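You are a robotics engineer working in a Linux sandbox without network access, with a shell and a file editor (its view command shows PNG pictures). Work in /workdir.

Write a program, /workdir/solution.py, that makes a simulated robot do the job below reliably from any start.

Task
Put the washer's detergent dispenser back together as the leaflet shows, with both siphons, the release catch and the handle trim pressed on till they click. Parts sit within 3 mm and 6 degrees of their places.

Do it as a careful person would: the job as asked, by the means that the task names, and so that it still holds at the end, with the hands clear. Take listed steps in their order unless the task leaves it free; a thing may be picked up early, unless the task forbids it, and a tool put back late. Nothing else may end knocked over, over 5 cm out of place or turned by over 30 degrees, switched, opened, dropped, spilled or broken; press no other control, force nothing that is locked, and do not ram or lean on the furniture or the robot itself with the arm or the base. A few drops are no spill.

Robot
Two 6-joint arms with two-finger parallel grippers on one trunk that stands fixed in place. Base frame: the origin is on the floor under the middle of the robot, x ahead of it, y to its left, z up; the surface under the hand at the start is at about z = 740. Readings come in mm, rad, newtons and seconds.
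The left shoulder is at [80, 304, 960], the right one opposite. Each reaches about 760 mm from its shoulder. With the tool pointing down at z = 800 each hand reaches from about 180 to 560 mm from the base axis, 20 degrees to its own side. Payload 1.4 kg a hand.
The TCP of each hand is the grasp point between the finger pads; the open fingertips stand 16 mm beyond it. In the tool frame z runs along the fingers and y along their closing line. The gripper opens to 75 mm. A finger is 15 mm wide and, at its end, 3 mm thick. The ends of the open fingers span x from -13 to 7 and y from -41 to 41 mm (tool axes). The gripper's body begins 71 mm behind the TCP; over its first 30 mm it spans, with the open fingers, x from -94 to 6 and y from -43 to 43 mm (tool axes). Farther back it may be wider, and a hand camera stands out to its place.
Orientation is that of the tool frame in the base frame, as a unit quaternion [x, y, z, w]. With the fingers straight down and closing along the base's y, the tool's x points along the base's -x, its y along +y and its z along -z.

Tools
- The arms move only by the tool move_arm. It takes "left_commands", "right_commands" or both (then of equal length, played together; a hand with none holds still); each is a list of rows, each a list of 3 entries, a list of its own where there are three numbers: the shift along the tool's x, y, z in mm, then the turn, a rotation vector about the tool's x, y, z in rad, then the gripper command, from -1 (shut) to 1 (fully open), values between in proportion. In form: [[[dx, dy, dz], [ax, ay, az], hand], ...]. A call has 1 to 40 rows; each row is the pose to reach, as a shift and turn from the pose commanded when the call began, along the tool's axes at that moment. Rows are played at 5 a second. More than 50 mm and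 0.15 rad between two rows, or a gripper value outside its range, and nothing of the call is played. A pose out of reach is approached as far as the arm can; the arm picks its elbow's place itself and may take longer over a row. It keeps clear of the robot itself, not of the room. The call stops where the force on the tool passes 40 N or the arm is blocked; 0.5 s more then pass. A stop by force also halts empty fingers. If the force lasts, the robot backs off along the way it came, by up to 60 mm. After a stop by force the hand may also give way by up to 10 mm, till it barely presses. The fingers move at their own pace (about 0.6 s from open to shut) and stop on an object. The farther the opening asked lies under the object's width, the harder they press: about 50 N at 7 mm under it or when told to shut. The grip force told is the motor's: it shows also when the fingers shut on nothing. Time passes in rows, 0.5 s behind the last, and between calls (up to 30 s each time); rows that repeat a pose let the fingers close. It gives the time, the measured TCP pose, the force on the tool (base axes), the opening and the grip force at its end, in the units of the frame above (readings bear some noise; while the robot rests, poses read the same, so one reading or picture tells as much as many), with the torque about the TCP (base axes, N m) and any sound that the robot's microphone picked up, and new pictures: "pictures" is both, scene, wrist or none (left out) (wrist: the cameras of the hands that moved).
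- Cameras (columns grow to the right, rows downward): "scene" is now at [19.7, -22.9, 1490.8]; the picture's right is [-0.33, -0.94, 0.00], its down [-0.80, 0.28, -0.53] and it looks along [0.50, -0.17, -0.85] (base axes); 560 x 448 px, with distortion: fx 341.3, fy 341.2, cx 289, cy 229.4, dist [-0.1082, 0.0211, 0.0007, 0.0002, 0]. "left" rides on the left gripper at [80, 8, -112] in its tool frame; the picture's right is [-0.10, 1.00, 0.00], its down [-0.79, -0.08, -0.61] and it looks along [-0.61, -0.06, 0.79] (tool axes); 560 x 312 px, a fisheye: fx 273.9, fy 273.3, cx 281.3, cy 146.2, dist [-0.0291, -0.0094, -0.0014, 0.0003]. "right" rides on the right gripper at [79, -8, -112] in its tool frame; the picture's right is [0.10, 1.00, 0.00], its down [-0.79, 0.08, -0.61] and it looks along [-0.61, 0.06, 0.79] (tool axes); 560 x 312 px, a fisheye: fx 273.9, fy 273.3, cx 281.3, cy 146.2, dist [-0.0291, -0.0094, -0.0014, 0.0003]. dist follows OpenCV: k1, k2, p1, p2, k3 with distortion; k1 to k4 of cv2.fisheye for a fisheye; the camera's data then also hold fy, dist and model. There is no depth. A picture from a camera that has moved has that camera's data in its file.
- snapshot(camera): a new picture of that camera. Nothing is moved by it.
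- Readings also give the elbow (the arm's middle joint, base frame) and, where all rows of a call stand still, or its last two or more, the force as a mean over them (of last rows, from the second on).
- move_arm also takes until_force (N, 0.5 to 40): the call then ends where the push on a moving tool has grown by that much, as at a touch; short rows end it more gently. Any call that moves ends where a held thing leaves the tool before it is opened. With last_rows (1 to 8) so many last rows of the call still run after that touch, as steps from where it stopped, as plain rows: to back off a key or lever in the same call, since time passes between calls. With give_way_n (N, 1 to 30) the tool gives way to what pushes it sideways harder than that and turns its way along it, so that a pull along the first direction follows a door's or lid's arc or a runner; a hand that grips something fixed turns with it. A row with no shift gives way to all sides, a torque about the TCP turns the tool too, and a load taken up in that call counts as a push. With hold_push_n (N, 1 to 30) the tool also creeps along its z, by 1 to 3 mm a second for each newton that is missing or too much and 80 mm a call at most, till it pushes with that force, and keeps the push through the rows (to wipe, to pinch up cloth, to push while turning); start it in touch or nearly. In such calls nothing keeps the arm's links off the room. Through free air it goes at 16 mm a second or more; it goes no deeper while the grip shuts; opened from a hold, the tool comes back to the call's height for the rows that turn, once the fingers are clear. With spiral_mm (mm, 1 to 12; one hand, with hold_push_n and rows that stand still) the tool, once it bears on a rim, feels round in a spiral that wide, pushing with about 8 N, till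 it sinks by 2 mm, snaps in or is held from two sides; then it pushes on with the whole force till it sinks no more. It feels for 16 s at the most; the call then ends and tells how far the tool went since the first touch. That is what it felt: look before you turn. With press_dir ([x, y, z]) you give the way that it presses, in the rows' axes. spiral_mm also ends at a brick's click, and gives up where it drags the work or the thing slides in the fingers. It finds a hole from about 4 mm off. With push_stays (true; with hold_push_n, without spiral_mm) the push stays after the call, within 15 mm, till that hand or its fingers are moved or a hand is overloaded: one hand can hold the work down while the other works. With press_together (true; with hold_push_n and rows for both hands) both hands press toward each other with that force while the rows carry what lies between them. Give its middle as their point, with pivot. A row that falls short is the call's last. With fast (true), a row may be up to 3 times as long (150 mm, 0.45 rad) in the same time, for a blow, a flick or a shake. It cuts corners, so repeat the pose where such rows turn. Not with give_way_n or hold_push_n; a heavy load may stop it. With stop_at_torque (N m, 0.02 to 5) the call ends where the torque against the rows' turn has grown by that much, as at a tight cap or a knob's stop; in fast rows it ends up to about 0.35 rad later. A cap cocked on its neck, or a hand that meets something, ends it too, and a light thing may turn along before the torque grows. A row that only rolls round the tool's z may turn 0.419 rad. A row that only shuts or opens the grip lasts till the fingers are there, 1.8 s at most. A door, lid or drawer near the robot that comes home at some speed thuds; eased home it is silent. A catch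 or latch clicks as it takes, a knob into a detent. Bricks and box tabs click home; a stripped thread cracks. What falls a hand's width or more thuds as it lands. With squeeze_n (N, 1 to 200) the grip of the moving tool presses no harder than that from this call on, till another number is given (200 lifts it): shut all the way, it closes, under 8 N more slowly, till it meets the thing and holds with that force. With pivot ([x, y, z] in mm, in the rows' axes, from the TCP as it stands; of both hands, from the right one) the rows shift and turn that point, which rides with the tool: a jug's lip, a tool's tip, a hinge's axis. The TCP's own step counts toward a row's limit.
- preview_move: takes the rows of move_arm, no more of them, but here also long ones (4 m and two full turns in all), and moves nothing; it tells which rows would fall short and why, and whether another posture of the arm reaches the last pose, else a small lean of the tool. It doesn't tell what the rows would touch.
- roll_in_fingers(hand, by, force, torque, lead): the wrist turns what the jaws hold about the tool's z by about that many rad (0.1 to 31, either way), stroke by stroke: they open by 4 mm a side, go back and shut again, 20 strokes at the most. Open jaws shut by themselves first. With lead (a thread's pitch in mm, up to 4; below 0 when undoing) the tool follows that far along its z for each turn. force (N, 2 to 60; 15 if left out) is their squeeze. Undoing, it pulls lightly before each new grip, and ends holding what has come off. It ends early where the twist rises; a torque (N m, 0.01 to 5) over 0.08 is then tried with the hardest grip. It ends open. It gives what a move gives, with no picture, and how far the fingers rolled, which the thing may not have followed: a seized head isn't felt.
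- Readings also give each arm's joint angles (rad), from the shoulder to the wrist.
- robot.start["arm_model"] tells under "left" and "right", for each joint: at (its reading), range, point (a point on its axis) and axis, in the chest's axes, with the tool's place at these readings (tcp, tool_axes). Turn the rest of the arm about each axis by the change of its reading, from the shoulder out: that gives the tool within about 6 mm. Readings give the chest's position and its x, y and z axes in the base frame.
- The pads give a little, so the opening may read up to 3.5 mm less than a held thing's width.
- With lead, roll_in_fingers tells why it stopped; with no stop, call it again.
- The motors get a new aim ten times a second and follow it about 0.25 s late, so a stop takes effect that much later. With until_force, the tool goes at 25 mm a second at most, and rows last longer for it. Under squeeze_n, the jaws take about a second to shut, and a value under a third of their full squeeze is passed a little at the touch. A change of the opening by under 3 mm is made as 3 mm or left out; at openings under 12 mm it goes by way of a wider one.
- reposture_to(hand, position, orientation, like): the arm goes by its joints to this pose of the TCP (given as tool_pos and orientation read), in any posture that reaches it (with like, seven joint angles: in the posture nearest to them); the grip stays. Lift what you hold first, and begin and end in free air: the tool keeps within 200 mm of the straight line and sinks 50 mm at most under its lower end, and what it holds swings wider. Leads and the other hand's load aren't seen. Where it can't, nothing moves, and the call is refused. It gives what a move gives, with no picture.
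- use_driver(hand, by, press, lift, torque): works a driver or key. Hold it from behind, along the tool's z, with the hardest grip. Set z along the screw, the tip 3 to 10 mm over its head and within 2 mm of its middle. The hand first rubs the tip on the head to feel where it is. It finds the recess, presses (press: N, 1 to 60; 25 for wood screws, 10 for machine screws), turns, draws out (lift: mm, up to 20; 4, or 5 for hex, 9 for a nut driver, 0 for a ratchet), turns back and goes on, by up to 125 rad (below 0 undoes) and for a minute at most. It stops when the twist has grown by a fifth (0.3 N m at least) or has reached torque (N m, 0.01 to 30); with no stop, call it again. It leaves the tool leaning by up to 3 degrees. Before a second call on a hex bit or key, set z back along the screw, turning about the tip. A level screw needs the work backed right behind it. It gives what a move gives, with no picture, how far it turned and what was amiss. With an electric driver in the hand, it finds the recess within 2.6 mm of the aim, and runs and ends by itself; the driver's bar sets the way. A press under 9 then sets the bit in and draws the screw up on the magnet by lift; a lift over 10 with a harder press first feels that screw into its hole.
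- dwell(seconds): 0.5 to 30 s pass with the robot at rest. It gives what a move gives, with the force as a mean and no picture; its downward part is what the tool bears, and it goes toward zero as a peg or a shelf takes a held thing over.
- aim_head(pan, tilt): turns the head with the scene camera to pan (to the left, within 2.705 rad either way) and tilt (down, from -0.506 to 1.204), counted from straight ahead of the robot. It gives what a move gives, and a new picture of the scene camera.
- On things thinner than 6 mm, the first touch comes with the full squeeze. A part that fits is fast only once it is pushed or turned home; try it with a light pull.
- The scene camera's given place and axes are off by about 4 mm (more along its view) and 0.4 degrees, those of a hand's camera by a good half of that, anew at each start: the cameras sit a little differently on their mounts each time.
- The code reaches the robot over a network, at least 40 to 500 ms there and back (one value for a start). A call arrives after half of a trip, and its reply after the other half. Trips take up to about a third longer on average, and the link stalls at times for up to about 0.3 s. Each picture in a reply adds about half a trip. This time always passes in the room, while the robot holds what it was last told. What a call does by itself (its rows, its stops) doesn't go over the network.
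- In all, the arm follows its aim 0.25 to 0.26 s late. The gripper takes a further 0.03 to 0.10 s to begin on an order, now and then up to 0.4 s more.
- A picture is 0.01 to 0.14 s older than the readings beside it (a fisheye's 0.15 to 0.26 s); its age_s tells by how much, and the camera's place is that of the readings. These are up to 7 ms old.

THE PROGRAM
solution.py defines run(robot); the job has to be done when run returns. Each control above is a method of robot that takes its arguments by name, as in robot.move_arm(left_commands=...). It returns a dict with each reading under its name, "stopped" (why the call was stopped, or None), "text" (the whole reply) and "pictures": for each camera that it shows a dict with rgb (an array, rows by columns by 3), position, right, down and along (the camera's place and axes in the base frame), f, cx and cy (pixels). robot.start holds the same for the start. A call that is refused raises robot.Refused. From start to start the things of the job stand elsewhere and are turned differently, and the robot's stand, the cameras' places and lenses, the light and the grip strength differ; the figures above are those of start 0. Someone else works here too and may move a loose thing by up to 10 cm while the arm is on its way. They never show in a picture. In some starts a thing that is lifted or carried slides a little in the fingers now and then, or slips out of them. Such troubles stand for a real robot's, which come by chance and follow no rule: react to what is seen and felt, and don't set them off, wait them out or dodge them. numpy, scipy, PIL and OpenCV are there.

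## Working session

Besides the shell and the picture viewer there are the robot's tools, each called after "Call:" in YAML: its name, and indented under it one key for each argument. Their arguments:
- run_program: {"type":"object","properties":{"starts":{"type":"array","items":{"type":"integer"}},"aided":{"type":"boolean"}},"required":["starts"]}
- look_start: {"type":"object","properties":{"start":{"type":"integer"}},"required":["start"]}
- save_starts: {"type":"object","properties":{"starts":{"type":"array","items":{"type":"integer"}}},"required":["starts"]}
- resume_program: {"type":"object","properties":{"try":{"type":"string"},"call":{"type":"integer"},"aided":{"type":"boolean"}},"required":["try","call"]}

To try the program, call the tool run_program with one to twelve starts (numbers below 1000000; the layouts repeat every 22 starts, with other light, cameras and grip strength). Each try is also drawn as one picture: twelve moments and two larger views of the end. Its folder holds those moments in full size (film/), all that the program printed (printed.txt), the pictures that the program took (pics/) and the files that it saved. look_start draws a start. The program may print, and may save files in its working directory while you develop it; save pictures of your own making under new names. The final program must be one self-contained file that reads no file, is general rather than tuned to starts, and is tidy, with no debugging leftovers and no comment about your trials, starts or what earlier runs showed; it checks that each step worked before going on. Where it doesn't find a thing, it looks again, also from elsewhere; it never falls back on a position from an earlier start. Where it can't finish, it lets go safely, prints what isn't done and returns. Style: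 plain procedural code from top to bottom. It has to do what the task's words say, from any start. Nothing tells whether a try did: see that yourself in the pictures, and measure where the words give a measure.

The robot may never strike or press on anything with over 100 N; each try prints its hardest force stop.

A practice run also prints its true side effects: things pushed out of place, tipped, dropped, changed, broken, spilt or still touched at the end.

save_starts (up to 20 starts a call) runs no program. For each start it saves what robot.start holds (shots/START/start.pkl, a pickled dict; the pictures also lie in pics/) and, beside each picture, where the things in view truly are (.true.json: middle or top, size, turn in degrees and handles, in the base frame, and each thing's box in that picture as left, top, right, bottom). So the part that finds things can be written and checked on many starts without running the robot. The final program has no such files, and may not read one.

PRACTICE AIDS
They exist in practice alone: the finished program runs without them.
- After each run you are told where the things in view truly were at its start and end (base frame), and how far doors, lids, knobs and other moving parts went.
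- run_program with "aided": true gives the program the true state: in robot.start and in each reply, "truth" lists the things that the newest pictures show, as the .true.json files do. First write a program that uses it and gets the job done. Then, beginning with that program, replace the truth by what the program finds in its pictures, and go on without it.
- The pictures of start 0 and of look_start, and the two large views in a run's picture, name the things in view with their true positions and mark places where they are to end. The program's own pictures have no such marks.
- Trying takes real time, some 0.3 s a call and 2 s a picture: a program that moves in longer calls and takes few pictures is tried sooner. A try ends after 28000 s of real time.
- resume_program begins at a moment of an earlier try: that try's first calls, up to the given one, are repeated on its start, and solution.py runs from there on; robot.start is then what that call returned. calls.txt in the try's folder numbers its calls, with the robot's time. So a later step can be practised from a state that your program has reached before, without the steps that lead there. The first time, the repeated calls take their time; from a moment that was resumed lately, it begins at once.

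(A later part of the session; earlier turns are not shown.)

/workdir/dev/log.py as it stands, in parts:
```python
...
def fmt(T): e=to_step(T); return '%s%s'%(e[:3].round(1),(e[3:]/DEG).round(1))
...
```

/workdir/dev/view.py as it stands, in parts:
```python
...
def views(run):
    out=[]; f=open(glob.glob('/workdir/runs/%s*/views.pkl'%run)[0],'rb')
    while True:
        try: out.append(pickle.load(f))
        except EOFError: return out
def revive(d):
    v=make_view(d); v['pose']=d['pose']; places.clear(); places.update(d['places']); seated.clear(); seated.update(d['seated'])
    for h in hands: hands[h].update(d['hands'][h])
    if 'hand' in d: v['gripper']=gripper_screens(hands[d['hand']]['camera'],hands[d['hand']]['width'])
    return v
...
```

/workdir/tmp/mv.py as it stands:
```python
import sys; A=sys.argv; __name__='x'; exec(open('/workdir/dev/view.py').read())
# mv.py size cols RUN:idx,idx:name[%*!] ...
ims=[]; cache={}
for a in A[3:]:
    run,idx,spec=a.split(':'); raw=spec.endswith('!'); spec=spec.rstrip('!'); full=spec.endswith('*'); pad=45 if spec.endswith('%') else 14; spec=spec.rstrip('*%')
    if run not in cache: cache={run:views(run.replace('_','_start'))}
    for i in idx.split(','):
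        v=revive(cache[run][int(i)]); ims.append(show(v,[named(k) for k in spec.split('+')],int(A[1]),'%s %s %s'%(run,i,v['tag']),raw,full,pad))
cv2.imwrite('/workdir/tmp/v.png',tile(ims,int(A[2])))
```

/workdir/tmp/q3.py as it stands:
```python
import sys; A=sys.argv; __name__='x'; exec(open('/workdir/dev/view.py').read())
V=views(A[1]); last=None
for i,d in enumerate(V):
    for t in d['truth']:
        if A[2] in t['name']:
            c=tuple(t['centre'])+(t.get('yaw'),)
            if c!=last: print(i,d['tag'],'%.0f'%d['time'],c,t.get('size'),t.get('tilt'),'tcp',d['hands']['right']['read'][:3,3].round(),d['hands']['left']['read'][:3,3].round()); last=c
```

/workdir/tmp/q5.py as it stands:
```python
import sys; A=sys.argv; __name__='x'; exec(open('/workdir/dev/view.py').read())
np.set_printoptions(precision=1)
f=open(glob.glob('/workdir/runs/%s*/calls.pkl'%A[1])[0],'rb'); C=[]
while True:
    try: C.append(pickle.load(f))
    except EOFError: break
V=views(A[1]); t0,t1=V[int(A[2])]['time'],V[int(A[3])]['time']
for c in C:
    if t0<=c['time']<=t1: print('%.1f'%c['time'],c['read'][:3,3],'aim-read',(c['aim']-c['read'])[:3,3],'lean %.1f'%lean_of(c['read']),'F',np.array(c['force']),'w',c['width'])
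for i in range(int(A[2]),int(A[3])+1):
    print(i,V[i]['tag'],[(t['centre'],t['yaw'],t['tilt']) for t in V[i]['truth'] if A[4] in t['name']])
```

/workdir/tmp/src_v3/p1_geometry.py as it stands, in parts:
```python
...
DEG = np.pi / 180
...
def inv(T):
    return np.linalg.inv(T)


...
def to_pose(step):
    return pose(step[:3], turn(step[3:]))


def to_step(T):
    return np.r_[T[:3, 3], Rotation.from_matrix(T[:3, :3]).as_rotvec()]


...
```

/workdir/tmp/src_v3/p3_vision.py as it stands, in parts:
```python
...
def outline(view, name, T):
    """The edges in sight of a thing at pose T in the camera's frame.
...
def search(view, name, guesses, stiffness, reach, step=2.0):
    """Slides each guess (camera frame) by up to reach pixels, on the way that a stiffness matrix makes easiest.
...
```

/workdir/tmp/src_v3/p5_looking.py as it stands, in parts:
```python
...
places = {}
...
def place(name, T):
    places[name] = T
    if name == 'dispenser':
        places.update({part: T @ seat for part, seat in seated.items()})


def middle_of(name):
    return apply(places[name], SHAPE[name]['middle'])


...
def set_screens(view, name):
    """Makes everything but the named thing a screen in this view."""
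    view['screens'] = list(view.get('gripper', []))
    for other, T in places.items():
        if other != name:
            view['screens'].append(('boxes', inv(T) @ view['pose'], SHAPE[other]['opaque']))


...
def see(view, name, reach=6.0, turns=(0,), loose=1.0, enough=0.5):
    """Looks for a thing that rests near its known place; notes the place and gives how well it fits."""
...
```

View /workdir/tmp/v.png

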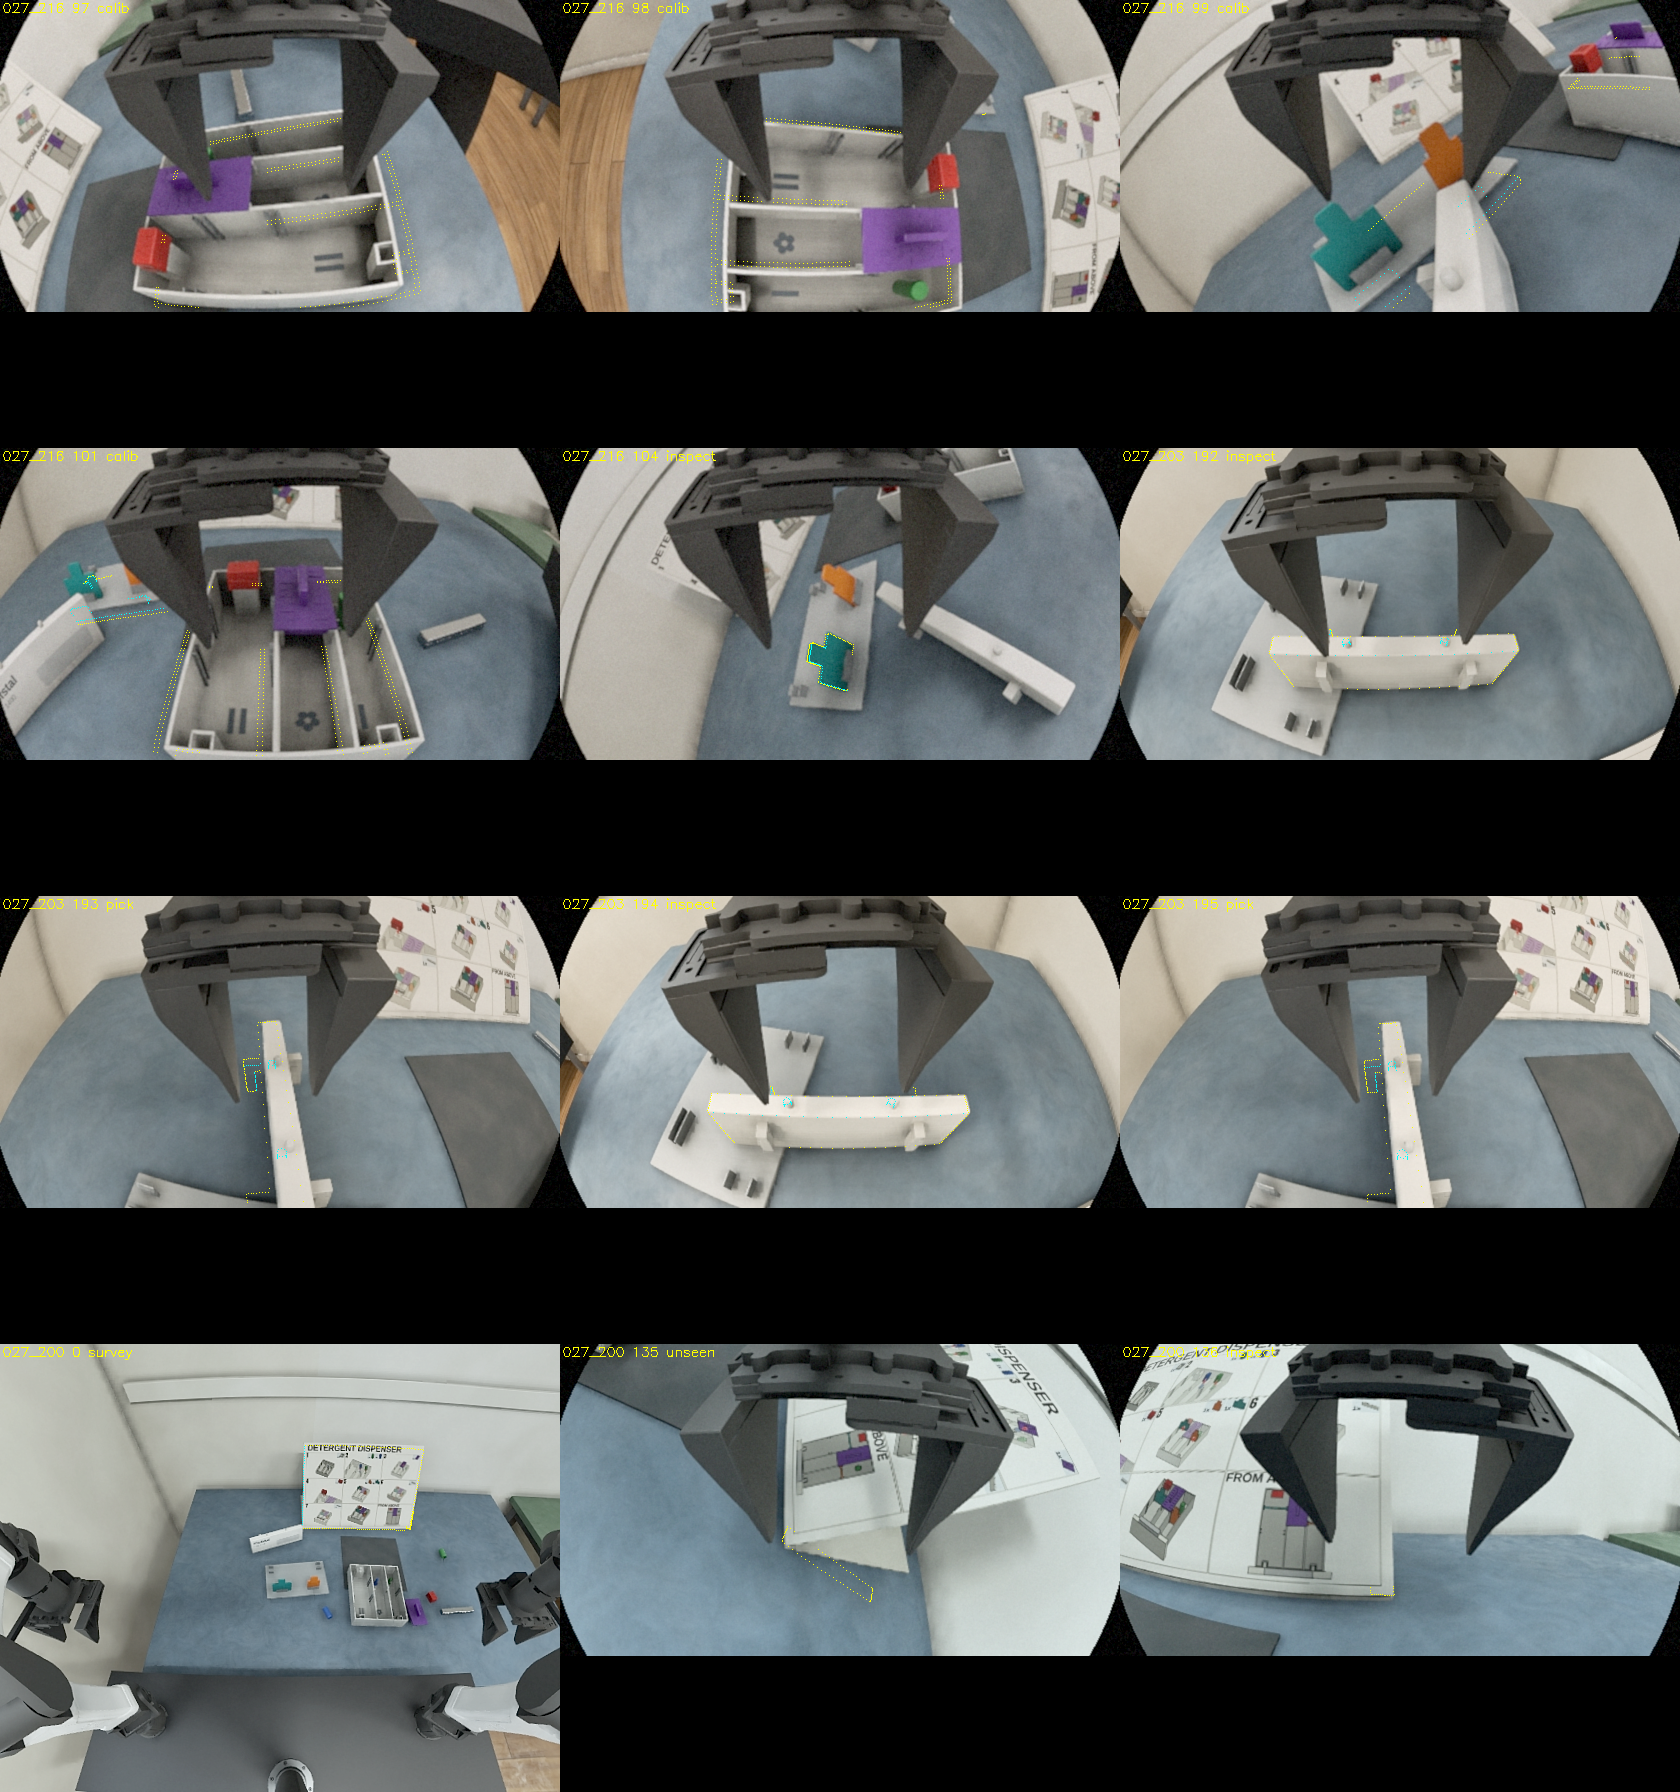

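```bash
cd /workdir; grep -n "home?\|SEATED handle" runs/027_*211/printed.txt | sed -n 7,22p | cut -c1-150; cat runs/027_*/printed.txt | grep -o "inspect [a-z]* [a-z]* [a-z]* [01]\.[0-9]*\|inspect dispenser [a-z]* [01]\.[0-9]*" | awk '{n=$2" "($2=="dispenser"?"":$3); v[n]=v[n]" "$NF} END{for(k in v) print k, v[k]}' | python -c "
import sys
for l in sys.stdin:
    a=l.split(); f=sorted(x for x in a if x[0] in '01'); print(a[0],a[1],len(f),*f[:14])"; cat runs/027_*/printed.txt | grep -o "home? [a-z]* [a-z]* [01]\.[0-9]*" | awk '{n=$2" "$3; v[n]=v[n]" "$NF} END{for(k in v) print k, v[k]}'
```

```text
262:#152   home? front panel 0.86 [0.3 3.3 0. ][-0.1 -0.1 -0.4]
285:  home? handle trim 0.56 [-0.6  0.2  0.1][0.  0.  0.7]
286:#164 SEATED handle trim clicked True t=1052
287:  home? softener cover 0.93 [-2.1  1.8  0. ][0.  0.1 0.2]
288:#165   home? gel flap 0.00 [-0.  0.  0.][-0.  0. -0.]
289:#166   home? gel flap 0.00 [ 0. -0.  0.][-0. -0.  0.]
290:#167   home? gel flap 0.00 [ 0. -0.  0.][-0. -0. -0.]
291:#168   home? bleach baffle 0.00 [-0.  0.  0.][ 0. -0.  0.]
292:#169   home? bleach baffle 0.00 [ 0. -0.  0.][0. 0. 0.]
293:#170   home? bleach baffle 0.00 [ 0.  0. -0.][-0.  0. -0.]
294:#171   home? front panel 0.00 [0. 0. 0.][ 0. -0.  0.]
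349:#212   home? gel flap 0.92 [-1.1 -0.5  0.3][-0.   0.  -0.2]
367:#226   home? bleach baffle 0.91 [ 0.3  0.2 -0.1][-0.   0.   1.1]
front panel 27 0.15 0.28 0.35 0.41 0.67 0.67 0.69 0.69 0.71 0.72 0.72 0.73 0.73 0.75
handle trim 13 0.56 0.63 0.85 0.87 0.92 0.93 0.95 0.95 0.96 0.96 0.99 1.00 1.00
release catch 15 0.87 0.95 0.97 0.98 0.98 0.98 0.98 0.99 1.00 1.00 1.00 1.00 1.00 1.00
gel flap 17 0.53 0.65 0.78 0.84 0.85 0.86 0.87 0.87 0.88 0.88 0.88 0.91 0.91 0.92
bleach baffle 13 0.19 0.29 0.71 0.75 0.77 0.79 0.80 0.86 0.91 0.92 0.92 0.96 0.96
blue siphon 42 0.59 0.82 0.84 0.84 0.86 0.86 0.86 0.86 0.86 0.87 0.88 0.88 0.88 0.89
softener cover 13 0.76 0.85 0.92 0.96 0.97 0.98 1.00 1.00 1.00 1.00 1.00 1.00 1.00
green siphon 32 0.61 0.75 0.82 0.83 0.83 0.83 0.83 0.84 0.86 0.87 0.87 0.88 0.89 0.89
dispenser 0.82 10 0.82 0.94 0.95 0.96 0.98 0.99 0.99 0.99 0.99 1.00
handle trim  0.43 0.37 0.54 0.78 0.56 0.82
front panel  0.79 0.93 0.97 0.96 0.63 0.98 0.69 0.91 0.66 0.86 0.00 0.85 0.79
release catch  0.95 0.95 0.91 0.93 0.98 0.88 0.99 0.88 0.92 1.00
gel flap  0.88 0.70 0.98 0.91 0.78 0.90 0.87 0.54 0.58 0.88 0.74 0.88 0.00 0.00 0.00 0.92 0.85 0.84
bleach baffle  0.98 0.70 0.94 0.96 0.85 0.91 0.98 0.82 0.98 0.83 0.94 0.00 0.00 0.00 0.91 0.96 0.64
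blue siphon  0.80 0.97 0.58 0.44 0.74 0.64 0.62 0.84 0.59 0.44 0.46
softener cover  0.95 0.87 0.98 0.96 0.98 0.79 0.96 0.96 0.99 0.90 0.92 0.93 0.93 0.96 0.99 1.00 0.87
green siphon  0.79 0.69 0.78 0.65 0.92 0.53 0.72 0.86 0.84 0.68 0.84
```

```bash
cd /workdir; python tmp/mv.py 560 3 '027_211:165,166,167,168,170,172:dispenser+flap+baffle+panel*' '027_211:164:trim+panel+dispenser*' '027_202:165:trim+panel+dispenser*' '027_215:175:trim+panel+dispenser*'; sed -n 294,300p runs/027_*211/printed.txt | cut -c1-150
```

```text
#171   home? front panel 0.00 [0. 0. 0.][ 0. -0.  0.]
#172 inspect gel flap right 0.78 [434.3 -80.2 773.4] [ 0. -0.  1.]
#173 inspect gel flap right 0.53 [426.2 -64.1 772.9] [-0.  0.  1.]
#174 inspect gel flap right 0.65 [432.9 -73.9 773.4] [-0. -0.  1.]
#175 plan gel flap 0.7 right w4+24 lean 9->9 skew 0 roll 9->19 m 0.78 0.67 to SEAT up [0. 0. 1.] yaw -70 gap 9
  pick 0.62 [ 1.   3.1 47.9][ 0.  -0.5  0.8] anchor [-0.2  3.9  0.5]
#176   pick 0.60 [ 5.4  1.1 21.1][ 0.1  0.4 -0.3] anchor [-0.9  4.6  0.4]
```

View /workdir/tmp/v.png

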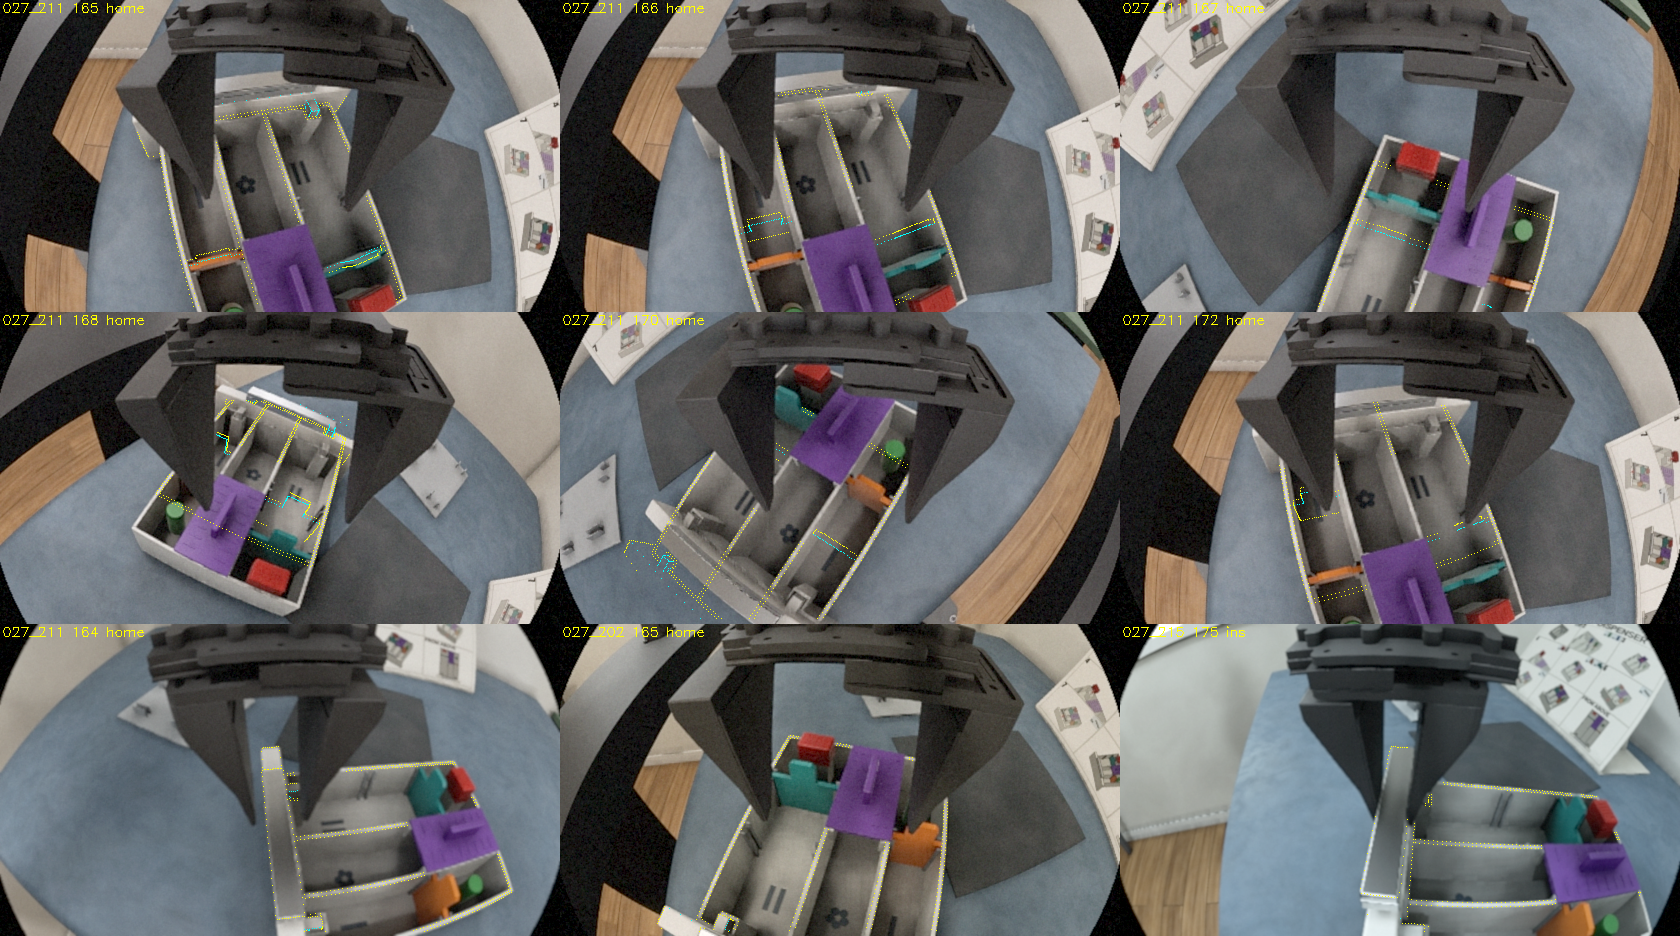

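```bash
cd /workdir
cat > tmp/q6.py <<'E'
import sys; A=sys.argv; __name__='x'; exec(open('/workdir/dev/view.py').read())
V=views('027_start216')
for i in (97,98,101,102,103):
    v=revive(V[i]); set_screens(v,'dispenser'); s=outline(v,'dispenser',inv(v['pose'])@places['dispenser'])[4]; T0=places['dispenser']
    f=see(v,'dispenser',30,(-4,0,4),6,0.4); T1=places['dispenser']; g=see(v,'dispenser',4,(0,),6,0.4)
    print(i,'%.2f %.2f %.2f'%(s,f,g),fmt(inv(T0)@T1),fmt(inv(T1)@places['dispenser']))
E
python tmp/q6.py
```

```text
97 0.48 0.74 0.99 [ 7.5 13.2  8.1][ 2.7  1.3 -0.6] [-0. -0.  0.][ 0. -0. -0.]
98 0.46 0.65 0.99 [ 5.1 10.3  4.4][ 1.9  1.6 -0.6] [-0. -0.  0.][0. 0. 0.]
101 0.44 0.69 0.94 [ 9.6 12.8  7.1][ 2.4  1.1 -0.7] [ 0.  0. -0.][ 0.  0. -0.]
102 0.62 0.74 0.98 [ 6.1 13.2 11.1][ 2.5  0.8 -0.2] [-0.  0. -0.][0. 0. 0.]
103 0.51 0.67 1.00 [ 6.1 12.4  6.8][ 2.6  1.2 -0.5] [ 0. -0. -0.][-0.1 -0.   0. ]
```

```bash
cd /workdir; cat > tmp/b1.py <<'E'
# benchmark: dispenser fit from a disturbed prior
import sys; A=sys.argv; __name__='x'; exec(open('/workdir/dev/view.py').read())
rng=np.random.default_rng(1); res=[]; t0=time.time()
for s in A[1:]:
    V=views('027_start'+s)
    for i,d in enumerate(V):
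        if 'hand' not in d or d['tag'] not in('home','calib','top') and not(d['tag']=='ins' and V[i-1]['tag']=='lifted'): continue
        if s=='211' and i>165 or s=='216' and i>96: continue
        v=revive(d); T0=places['dispenser']
        if np.linalg.norm(middle_of('dispenser')-v['pose'][:3,3])>300: continue
        if not(d['tag']=='home' and 'handle trim' in seated) and rng.random()<.55: continue
        e=np.r_[np.clip(rng.normal(0,4.5,2),-9,9),rng.normal(0,1.5),0,0,rng.normal(0,1.5)*DEG]
        place('dispenser',T0@to_pose(e)); f=see(v,'dispenser',14,(-3,0,3),2); o=to_step(inv(T0)@places['dispenser'])
        res.append(np.abs(o[:3]))
        if np.abs(o[:2]).max()>2.5 or f<.6: print(s,i,d['tag'],len(seated),'%.2f'%f,e[:3].round(1),o[:3].round(1),flush=True)
res=np.array(res); print(len(res),np.percentile(res,(50,90,99),axis=0).round(1).tolist(),'%.2f s'%((time.time()-t0)/len(res)))
E
(python tmp/b1.py 199 202 204 206 200 > tmp/o1.txt &  python tmp/b1.py 211 215 203 216 213 > tmp/o2.txt; wait); cat tmp/o1.txt tmp/o2.txt
```

```text
199 4 calib 0 0.00 [2.6 1.6 0.4] [2.6 1.6 0.4]
202 167 home 8 0.87 [ 0.7 -9.  -0. ] [-0.  -5.9  0. ]
206 10 calib 0 0.32 [-1.5 -0.3  0.4] [-1.5 -0.3  0.4]
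200 3 calib 0 0.00 [-0.2 -7.5  2.1] [-0.2 -7.5  2.1]
63 [[0.0, 0.1, 0.1], [0.7, 0.9, 0.2], [1.9, 6.5, 1.4]] 0.21 s
211 4 calib 0 0.53 [2.6 1.6 0.4] [ 0.6 11.2 -0. ]
211 165 home 8 0.90 [-0.5 -2.   1.2] [-1.  -5.2  0.8]
215 4 calib 0 0.00 [ 4.   3.1 -1. ] [ 4.   3.1 -1. ]
203 11 calib 0 0.81 [ 0.7 -4.2  4.3] [ 0.5 -4.6  5.8]
49 [[0.0, 0.0, 0.1], [0.5, 1.7, 0.5], [2.6, 8.3, 3.7]] 0.19 s
```

```bash
cd /workdir; cat > tmp/q7.py <<'E'
import sys,glob,re,collections
out=collections.defaultdict(list)
for run in sys.argv[1:]:
  for d in sorted(glob.glob('/workdir/runs/%s_*'%run)):
    taps=[]; last=None; plan=''
    for l in open(d+'/printed.txt',errors='replace'):
        l=re.sub(r'^(#\d+ )+','',l).strip()
        if l.startswith('plan'): taps=[]; m=re.search(r'(left|right) w\S+ lean \S+->(\S+).*roll \S+->(\S+).*yaw (\S+)',l); plan=m.group(1)[0]+' lean %s roll %s yaw %s'%m.groups()[1:] if m else ''
        if l.startswith('tap'): taps.append(re.findall(r'\[(.*?)\]',l)[1].split())
        if l.startswith('ins '): last=re.findall(r'\[(.*?)\]',l)[0].split()
        if l.startswith('SEATED'): out[' '.join(l.split()[1:3])].append('%s %-28s end %-16s taps %s'%(d.split('start')[-1],plan,','.join(last),' '.join('(%s)'%','.join(t) for t in taps[:11])))
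for k in out:
    if any(a in k for a in ('trim','catch','cover','panel')):
        print(k); print('\n'.join('  '+x for x in out[k]))
E
python tmp/q7.py 027
```

```text
softener cover
  198 r lean 0 roll 79 yaw 109     end 0.8,-0.3,-1.8    taps (0.5,-0.6,-1.6)
  199 l lean 10 roll -42 yaw 108   end 0.4,1.,-0.5      taps (-0.3,-0.1,4.2) (-0.2,1.7,4.9) (1.2,2.2,4.5) (-0.5,-2.2,4.4) (0.4,5.,4.7) (0.8,1.1,-0.2)
  200 r lean 0 roll 5 yaw 176      end 0.3,1.6,-1.1     taps (-0.7,-0.8,4.) (0.3,1.6,-1.7)
  202 r lean 30 roll -32 yaw -109  end 0.5,0.2,-0.      taps (0.4,0.1,0.1)
  203 r lean 0 roll -59 yaw -69    end -0.2,-0.5,-1.    taps (0.,-0.6,-0.6)
  204 r lean 0 roll -39 yaw -108   end -0.1,0.3,-1.1    taps (0.5,3.5,2.2) (-0.4,-0.6,4.6) (0.5,-0.2,4.6) (-0.5,3.3,3.9) (0.8,-2.6,4.8) (-0.3,0.9,-0.6)
  206 r lean 0 roll -66 yaw -69    end 0.3,-0.2,0.1     taps (0.8,-0.3,-0.7)
  211 r lean 20 roll 13 yaw -70    end 0.8,-0.1,1.7     taps (0.6,-0.2,0.1)
  213 r lean 9 roll -69 yaw -70    end -0.7,-0.3,3.2    taps (-0.1,-1.5,2.8) (-0.6,-4.4,9.) (-0.2,-0.6,3.5)
  215 r lean 0 roll 77 yaw -70     end -0.2,0.5,0.2     taps (-0.8,0.4,-0.)
  216 r lean -29 roll 56 yaw 129   end -0.3,-0.4,1.5    taps (-0.4,-1.2,0.7)
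release catch
  198 r lean 0 roll 81 yaw 109     end 0.3,-0.5,0.3     taps (0.2,-0.2,0.6)
  199 l lean 0 roll -42 yaw -71    end 0.1,0.8,0.2      taps (-0.7,-1.1,7.8) (-1.2,2.6,8.3) (-1.3,1.8,8.5) (-0.3,0.8,3.5)
  200 r lean 1 roll 12 yaw -3      end 0.,-0.4,1.6      taps (-1.3,-2.1,9.5) (-0.2,3.5,8.8) (-0.9,0.2,8.9) (-0.1,0.8,9.8) (-0.1,-0.4,2.3)
  202 l lean 10 roll -63 yaw 70    end 0.1,-1.7,-0.4    taps (-0.9,-0.9,-0.8)
  203 r lean 9 roll -68 yaw -69    end 0.2,-0.,1.3      taps (-0.3,-0.6,3.5) (-2.8,0.7,11.) (0.5,-0.7,4.6)
  204 r lean -1 roll -29 yaw -109  end 0.5,-0.5,1.4     taps (-0.8,-0.4,0.6)
  206 r lean 0 roll -72 yaw 110    end -0.2,-0.5,0.7    taps (0.9,1.,9.6) (-0.3,-0.6,4.)
  211 r lean 0 roll -76 yaw -70    end -0.6,-0.9,0.2    taps (-0.3,0.4,8.5) (-0.2,-0.5,0.6)
  215 r lean 0 roll -93 yaw 110    end 0.1,-0.8,0.4     taps (1.1,0.,0.9)
  216 r lean 0 roll -101 yaw 129   end -0.,1.1,3.5      taps (-0.,0.1,9.6) (-2.2,0.9,11.1) (-1.4,2.6,10.2) (-0.5,3.1,10.3) (-1.5,2.4,11.6) (1.,1.1,3.1)
front panel
  199 l lean 29 roll 29 yaw -71    end -1.,0.3,-0.5     taps (-0.6,0.5,12.4)
  200 r lean -1 roll -67 yaw -4    end 1.1,-0.1,2.1     taps (0.6,-1.2,11.8)
  202 l lean 21 roll 42 yaw 71     end 1.3,-1.2,-1.1    taps (1.,-0.7,15.1)
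  204 r lean 11 roll 25 yaw 71     end -0.1,-0.1,0.8    taps (0.2,-0.4,11.4)
  206 l lean 0 roll 50 yaw -70     end 0.5,0.3,0.4      taps (0.3,0.6,14.)
  211 l lean -10 roll -107 yaw -70 end -0.1,-0.4,-4.7   taps (0.3,-0.3,11.1)
  215 l lean 0 roll 64 yaw -70     end 0.9,0.9,2.1      taps (0.9,0.3,10.)
handle trim
  199 l lean 0 roll 23 yaw -71     end -0.4,0.4,0.2     taps (-0.4,0.4,-0.2)
  202 r lean 0 roll 37 yaw -109    end 1.4,0.3,4.9      taps (0.1,-0.6,4.) (2.6,-1.7,4.9) (2.7,0.3,10.3) (1.2,0.1,11.5) (-0.4,0.4,11.6) (2.2,-0.1,12.1) (0.4,-1.8,11.7) (0.5,-1.3,13.) (-0.1,-1.5,12.2) (2.8,-1.1,6.)
  204 r lean -8 roll 20 yaw -109   end 1.5,0.6,-0.5     taps (0.3,1.,3.9) (1.7,0.4,-0.3)
  206 r lean 10 roll 34 yaw -70    end 0.4,-0.2,3.7     taps (-0.3,-0.7,4.6) (-3.3,-2.5,8.1) (1.6,0.3,8.7) (1.,-0.5,2.7)
  211 l lean 1 roll 55 yaw -70     end -0.2,0.6,0.1     taps (-0.3,0.5,-0.9)
  215 r lean 10 roll 16 yaw 110    end -0.5,-0.8,0.2    taps (-0.5,-0.1,1.7) (-1.3,-0.1,1.1) (0.3,-1.4,0.) (-0.1,0.2,1.9) (0.9,0.3,1.7) (-3.6,-1.2,6.2) (0.4,0.7,6.2) (-0.6,0.1,5.8) (-0.3,0.4,5.9) (0.8,-0.5,6.) (-0.5,-0.5,1.)
```

```bash
cd /workdir; grep -n -B3 -A7 "stopped" runs/027_*213/printed.txt runs/027_*204/printed.txt | cut -d/ -f3- | cut -c1-260; python tmp/q5.py 027_start213 48 50 green | cut -c1-150;  python tmp/q3.py 027_start204 panel | sed -n 1,8p
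```

```text
printed.txt-82-#46   pick 0.96 [-1.2 -0.9  0.8][ 0.4 -0.5  0.8] anchor [ 1.2  2.2 -0.9]
printed.txt-83-#47   shut 16.8 [-1.2 -0.  -0.4][-0.  -0.4 -0. ]
printed.txt-84-  lifted 1.00 16.8 [-1.2 -0.3 -0.2][ 0.2 -0.4 -0. ]
printed.txt:85:#48    >> heard: thud | stopped in row 26 (right hand): the held thing left the tool; the commanded pose is now the measured one [ 0.8 -0.4  0. ] t=362
printed.txt-86-PUT BACK green siphon
printed.txt-87-LOST green siphon 0.0
printed.txt-88-#49 inspect green siphon right 0.99 [ 418.5 -140.   749.2] [ 1.  0. -0.]
printed.txt-89-#50 mouth green siphon 35.0 0.18
printed.txt-90-inspect green siphon right 0.95 [ 417.8 -139.7  748.7] [ 1. -0.  0.]
printed.txt-91-#51 mouth green siphon 35.0 1.46
printed.txt-92-plan green siphon 5.7 right w18+24 lean 0->0 skew 0 roll 30->102 m 0.74 0.27 to [ 304. -300.] up [1. 0. 0.] yaw 149 gap 24
--
printed.txt-239-#147   pick 0.92 [1.7 1.1 0.7][ 0.  -0.  -0.1] anchor [-0.   1.3 -0.3]
printed.txt-240-#148   shut 15.5 [-1.7  0.  -3.1][ 0.  -0.2  0. ]
printed.txt-241-  lifted 0.96 15.5 [-1.7 -0.1 -3.4][-0.  -0.2  0.1]
printed.txt:242:#149    >> stopped in row 21 (left hand): the held thing left the tool; the commanded pose is now the measured one [-2.4  1.4  1.3] t=876
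printed.txt-243-LOST front panel 0.0
printed.txt-244-#150 inspect front panel left 0.81 [342.2  89.8 775.9] [-0. -0.  1.]
printed.txt-245-#151 plan front panel 0.5 right w16+24 lean 10->11 skew 0 roll -9->25 m 0.44 0.80 to SEAT up [ 0. -0.  1.] yaw 71 gap 9
printed.txt-246-  pick 0.90 [-0.9  1.4 45.3][-0.2 -0.7  0.2] anchor [1.8 0.1 1.1]
printed.txt-247-#152   pick 0.88 [ 4.6  0.9 20. ][0.3 0.2 0.1] anchor [1.6 0.4 1.2]
printed.txt-248-#153   pick 0.88 [ 0.2  0.2 -0.9][0.3 0.1 0.1] anchor [1.3 0.2 0.8]
printed.txt-249-#154   shut 15.5 [-0.2 -0.  -1.4][-0. -0.  0.]
356.0 [ 387.1 -499.2  813.2] aim-read [ 1.2 -0.4  3.8] lean 10.6 F [ 0.5 -0.1 -0.8] w 16.8
362.1 [ 369.5 -106.5  876.4] aim-read [-31.9  43.6 -32.2] lean 11.8 F [ 0.8 -0.4  0. ] w 0.0
365.4 [ 370.1 -106.6  879.1] aim-read [-0.6  0.1  0.3] lean 11.7 F [-0.6  0.1 -0.8] w 26.0
367.2 [ 367.2 -108.5  921.5] aim-read [0.7 0.6 2.8] lean 11.7 F [-0.1  0.4 -0.9] w 26.0
373.9 [364.1 -94.7 866.9] aim-read [ 0.   0.  -1.2] lean -18.7 F [ 1.3  0.5 -0.1] w 74.6
48 lifted [([388.0, -495.0, 793.0], 63.0, 1)]
49 put [([419.0, -141.0, 749.0], 170.0, 89)]
50 inspect [([419.0, -141.0, 749.0], 170.0, 89)]
0 survey 4 (621.0, 105.0, 776.0, 125.0) [190.0, 29.0, 73.0] 0 tcp [ 191. -441.  999.] [ 192.  442. 1000.]
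149 lifted 871 (613.0, 107.0, 803.0, 125.0) [190.0, 29.0, 73.0] 2 tcp [ 191. -441. 1000.] [609. 128. 823.]
150 put 881 (342.0, 86.0, 776.0, 63.0) [190.0, 29.0, 73.0] 0 tcp [ 191. -441. 1000.] [358. 100. 875.]
155 lifted 914 (340.0, 84.0, 806.0, 63.0) [190.0, 29.0, 73.0] 1 tcp [343.  86. 840.] [193. 440. 999.]
156 ins 920 (336.0, -262.0, 826.0, -18.0) [190.0, 29.0, 73.0] 1 tcp [ 334. -268.  861.] [192. 440. 999.]
157 ins 922 (337.0, -263.0, 804.0, -19.0) [190.0, 29.0, 73.0] 2 tcp [ 334. -269.  839.] [192. 440. 999.]
158 ins 924 (340.0, -260.0, 806.0, -19.0) [190.0, 29.0, 73.0] 1 tcp [ 337. -265.  841.] [192. 440. 999.]
159 ins 927 (339.0, -258.0, 806.0, -19.0) [190.0, 29.0, 73.0] 1 tcp [ 336. -263.  841.] [192. 440. 999.]
```

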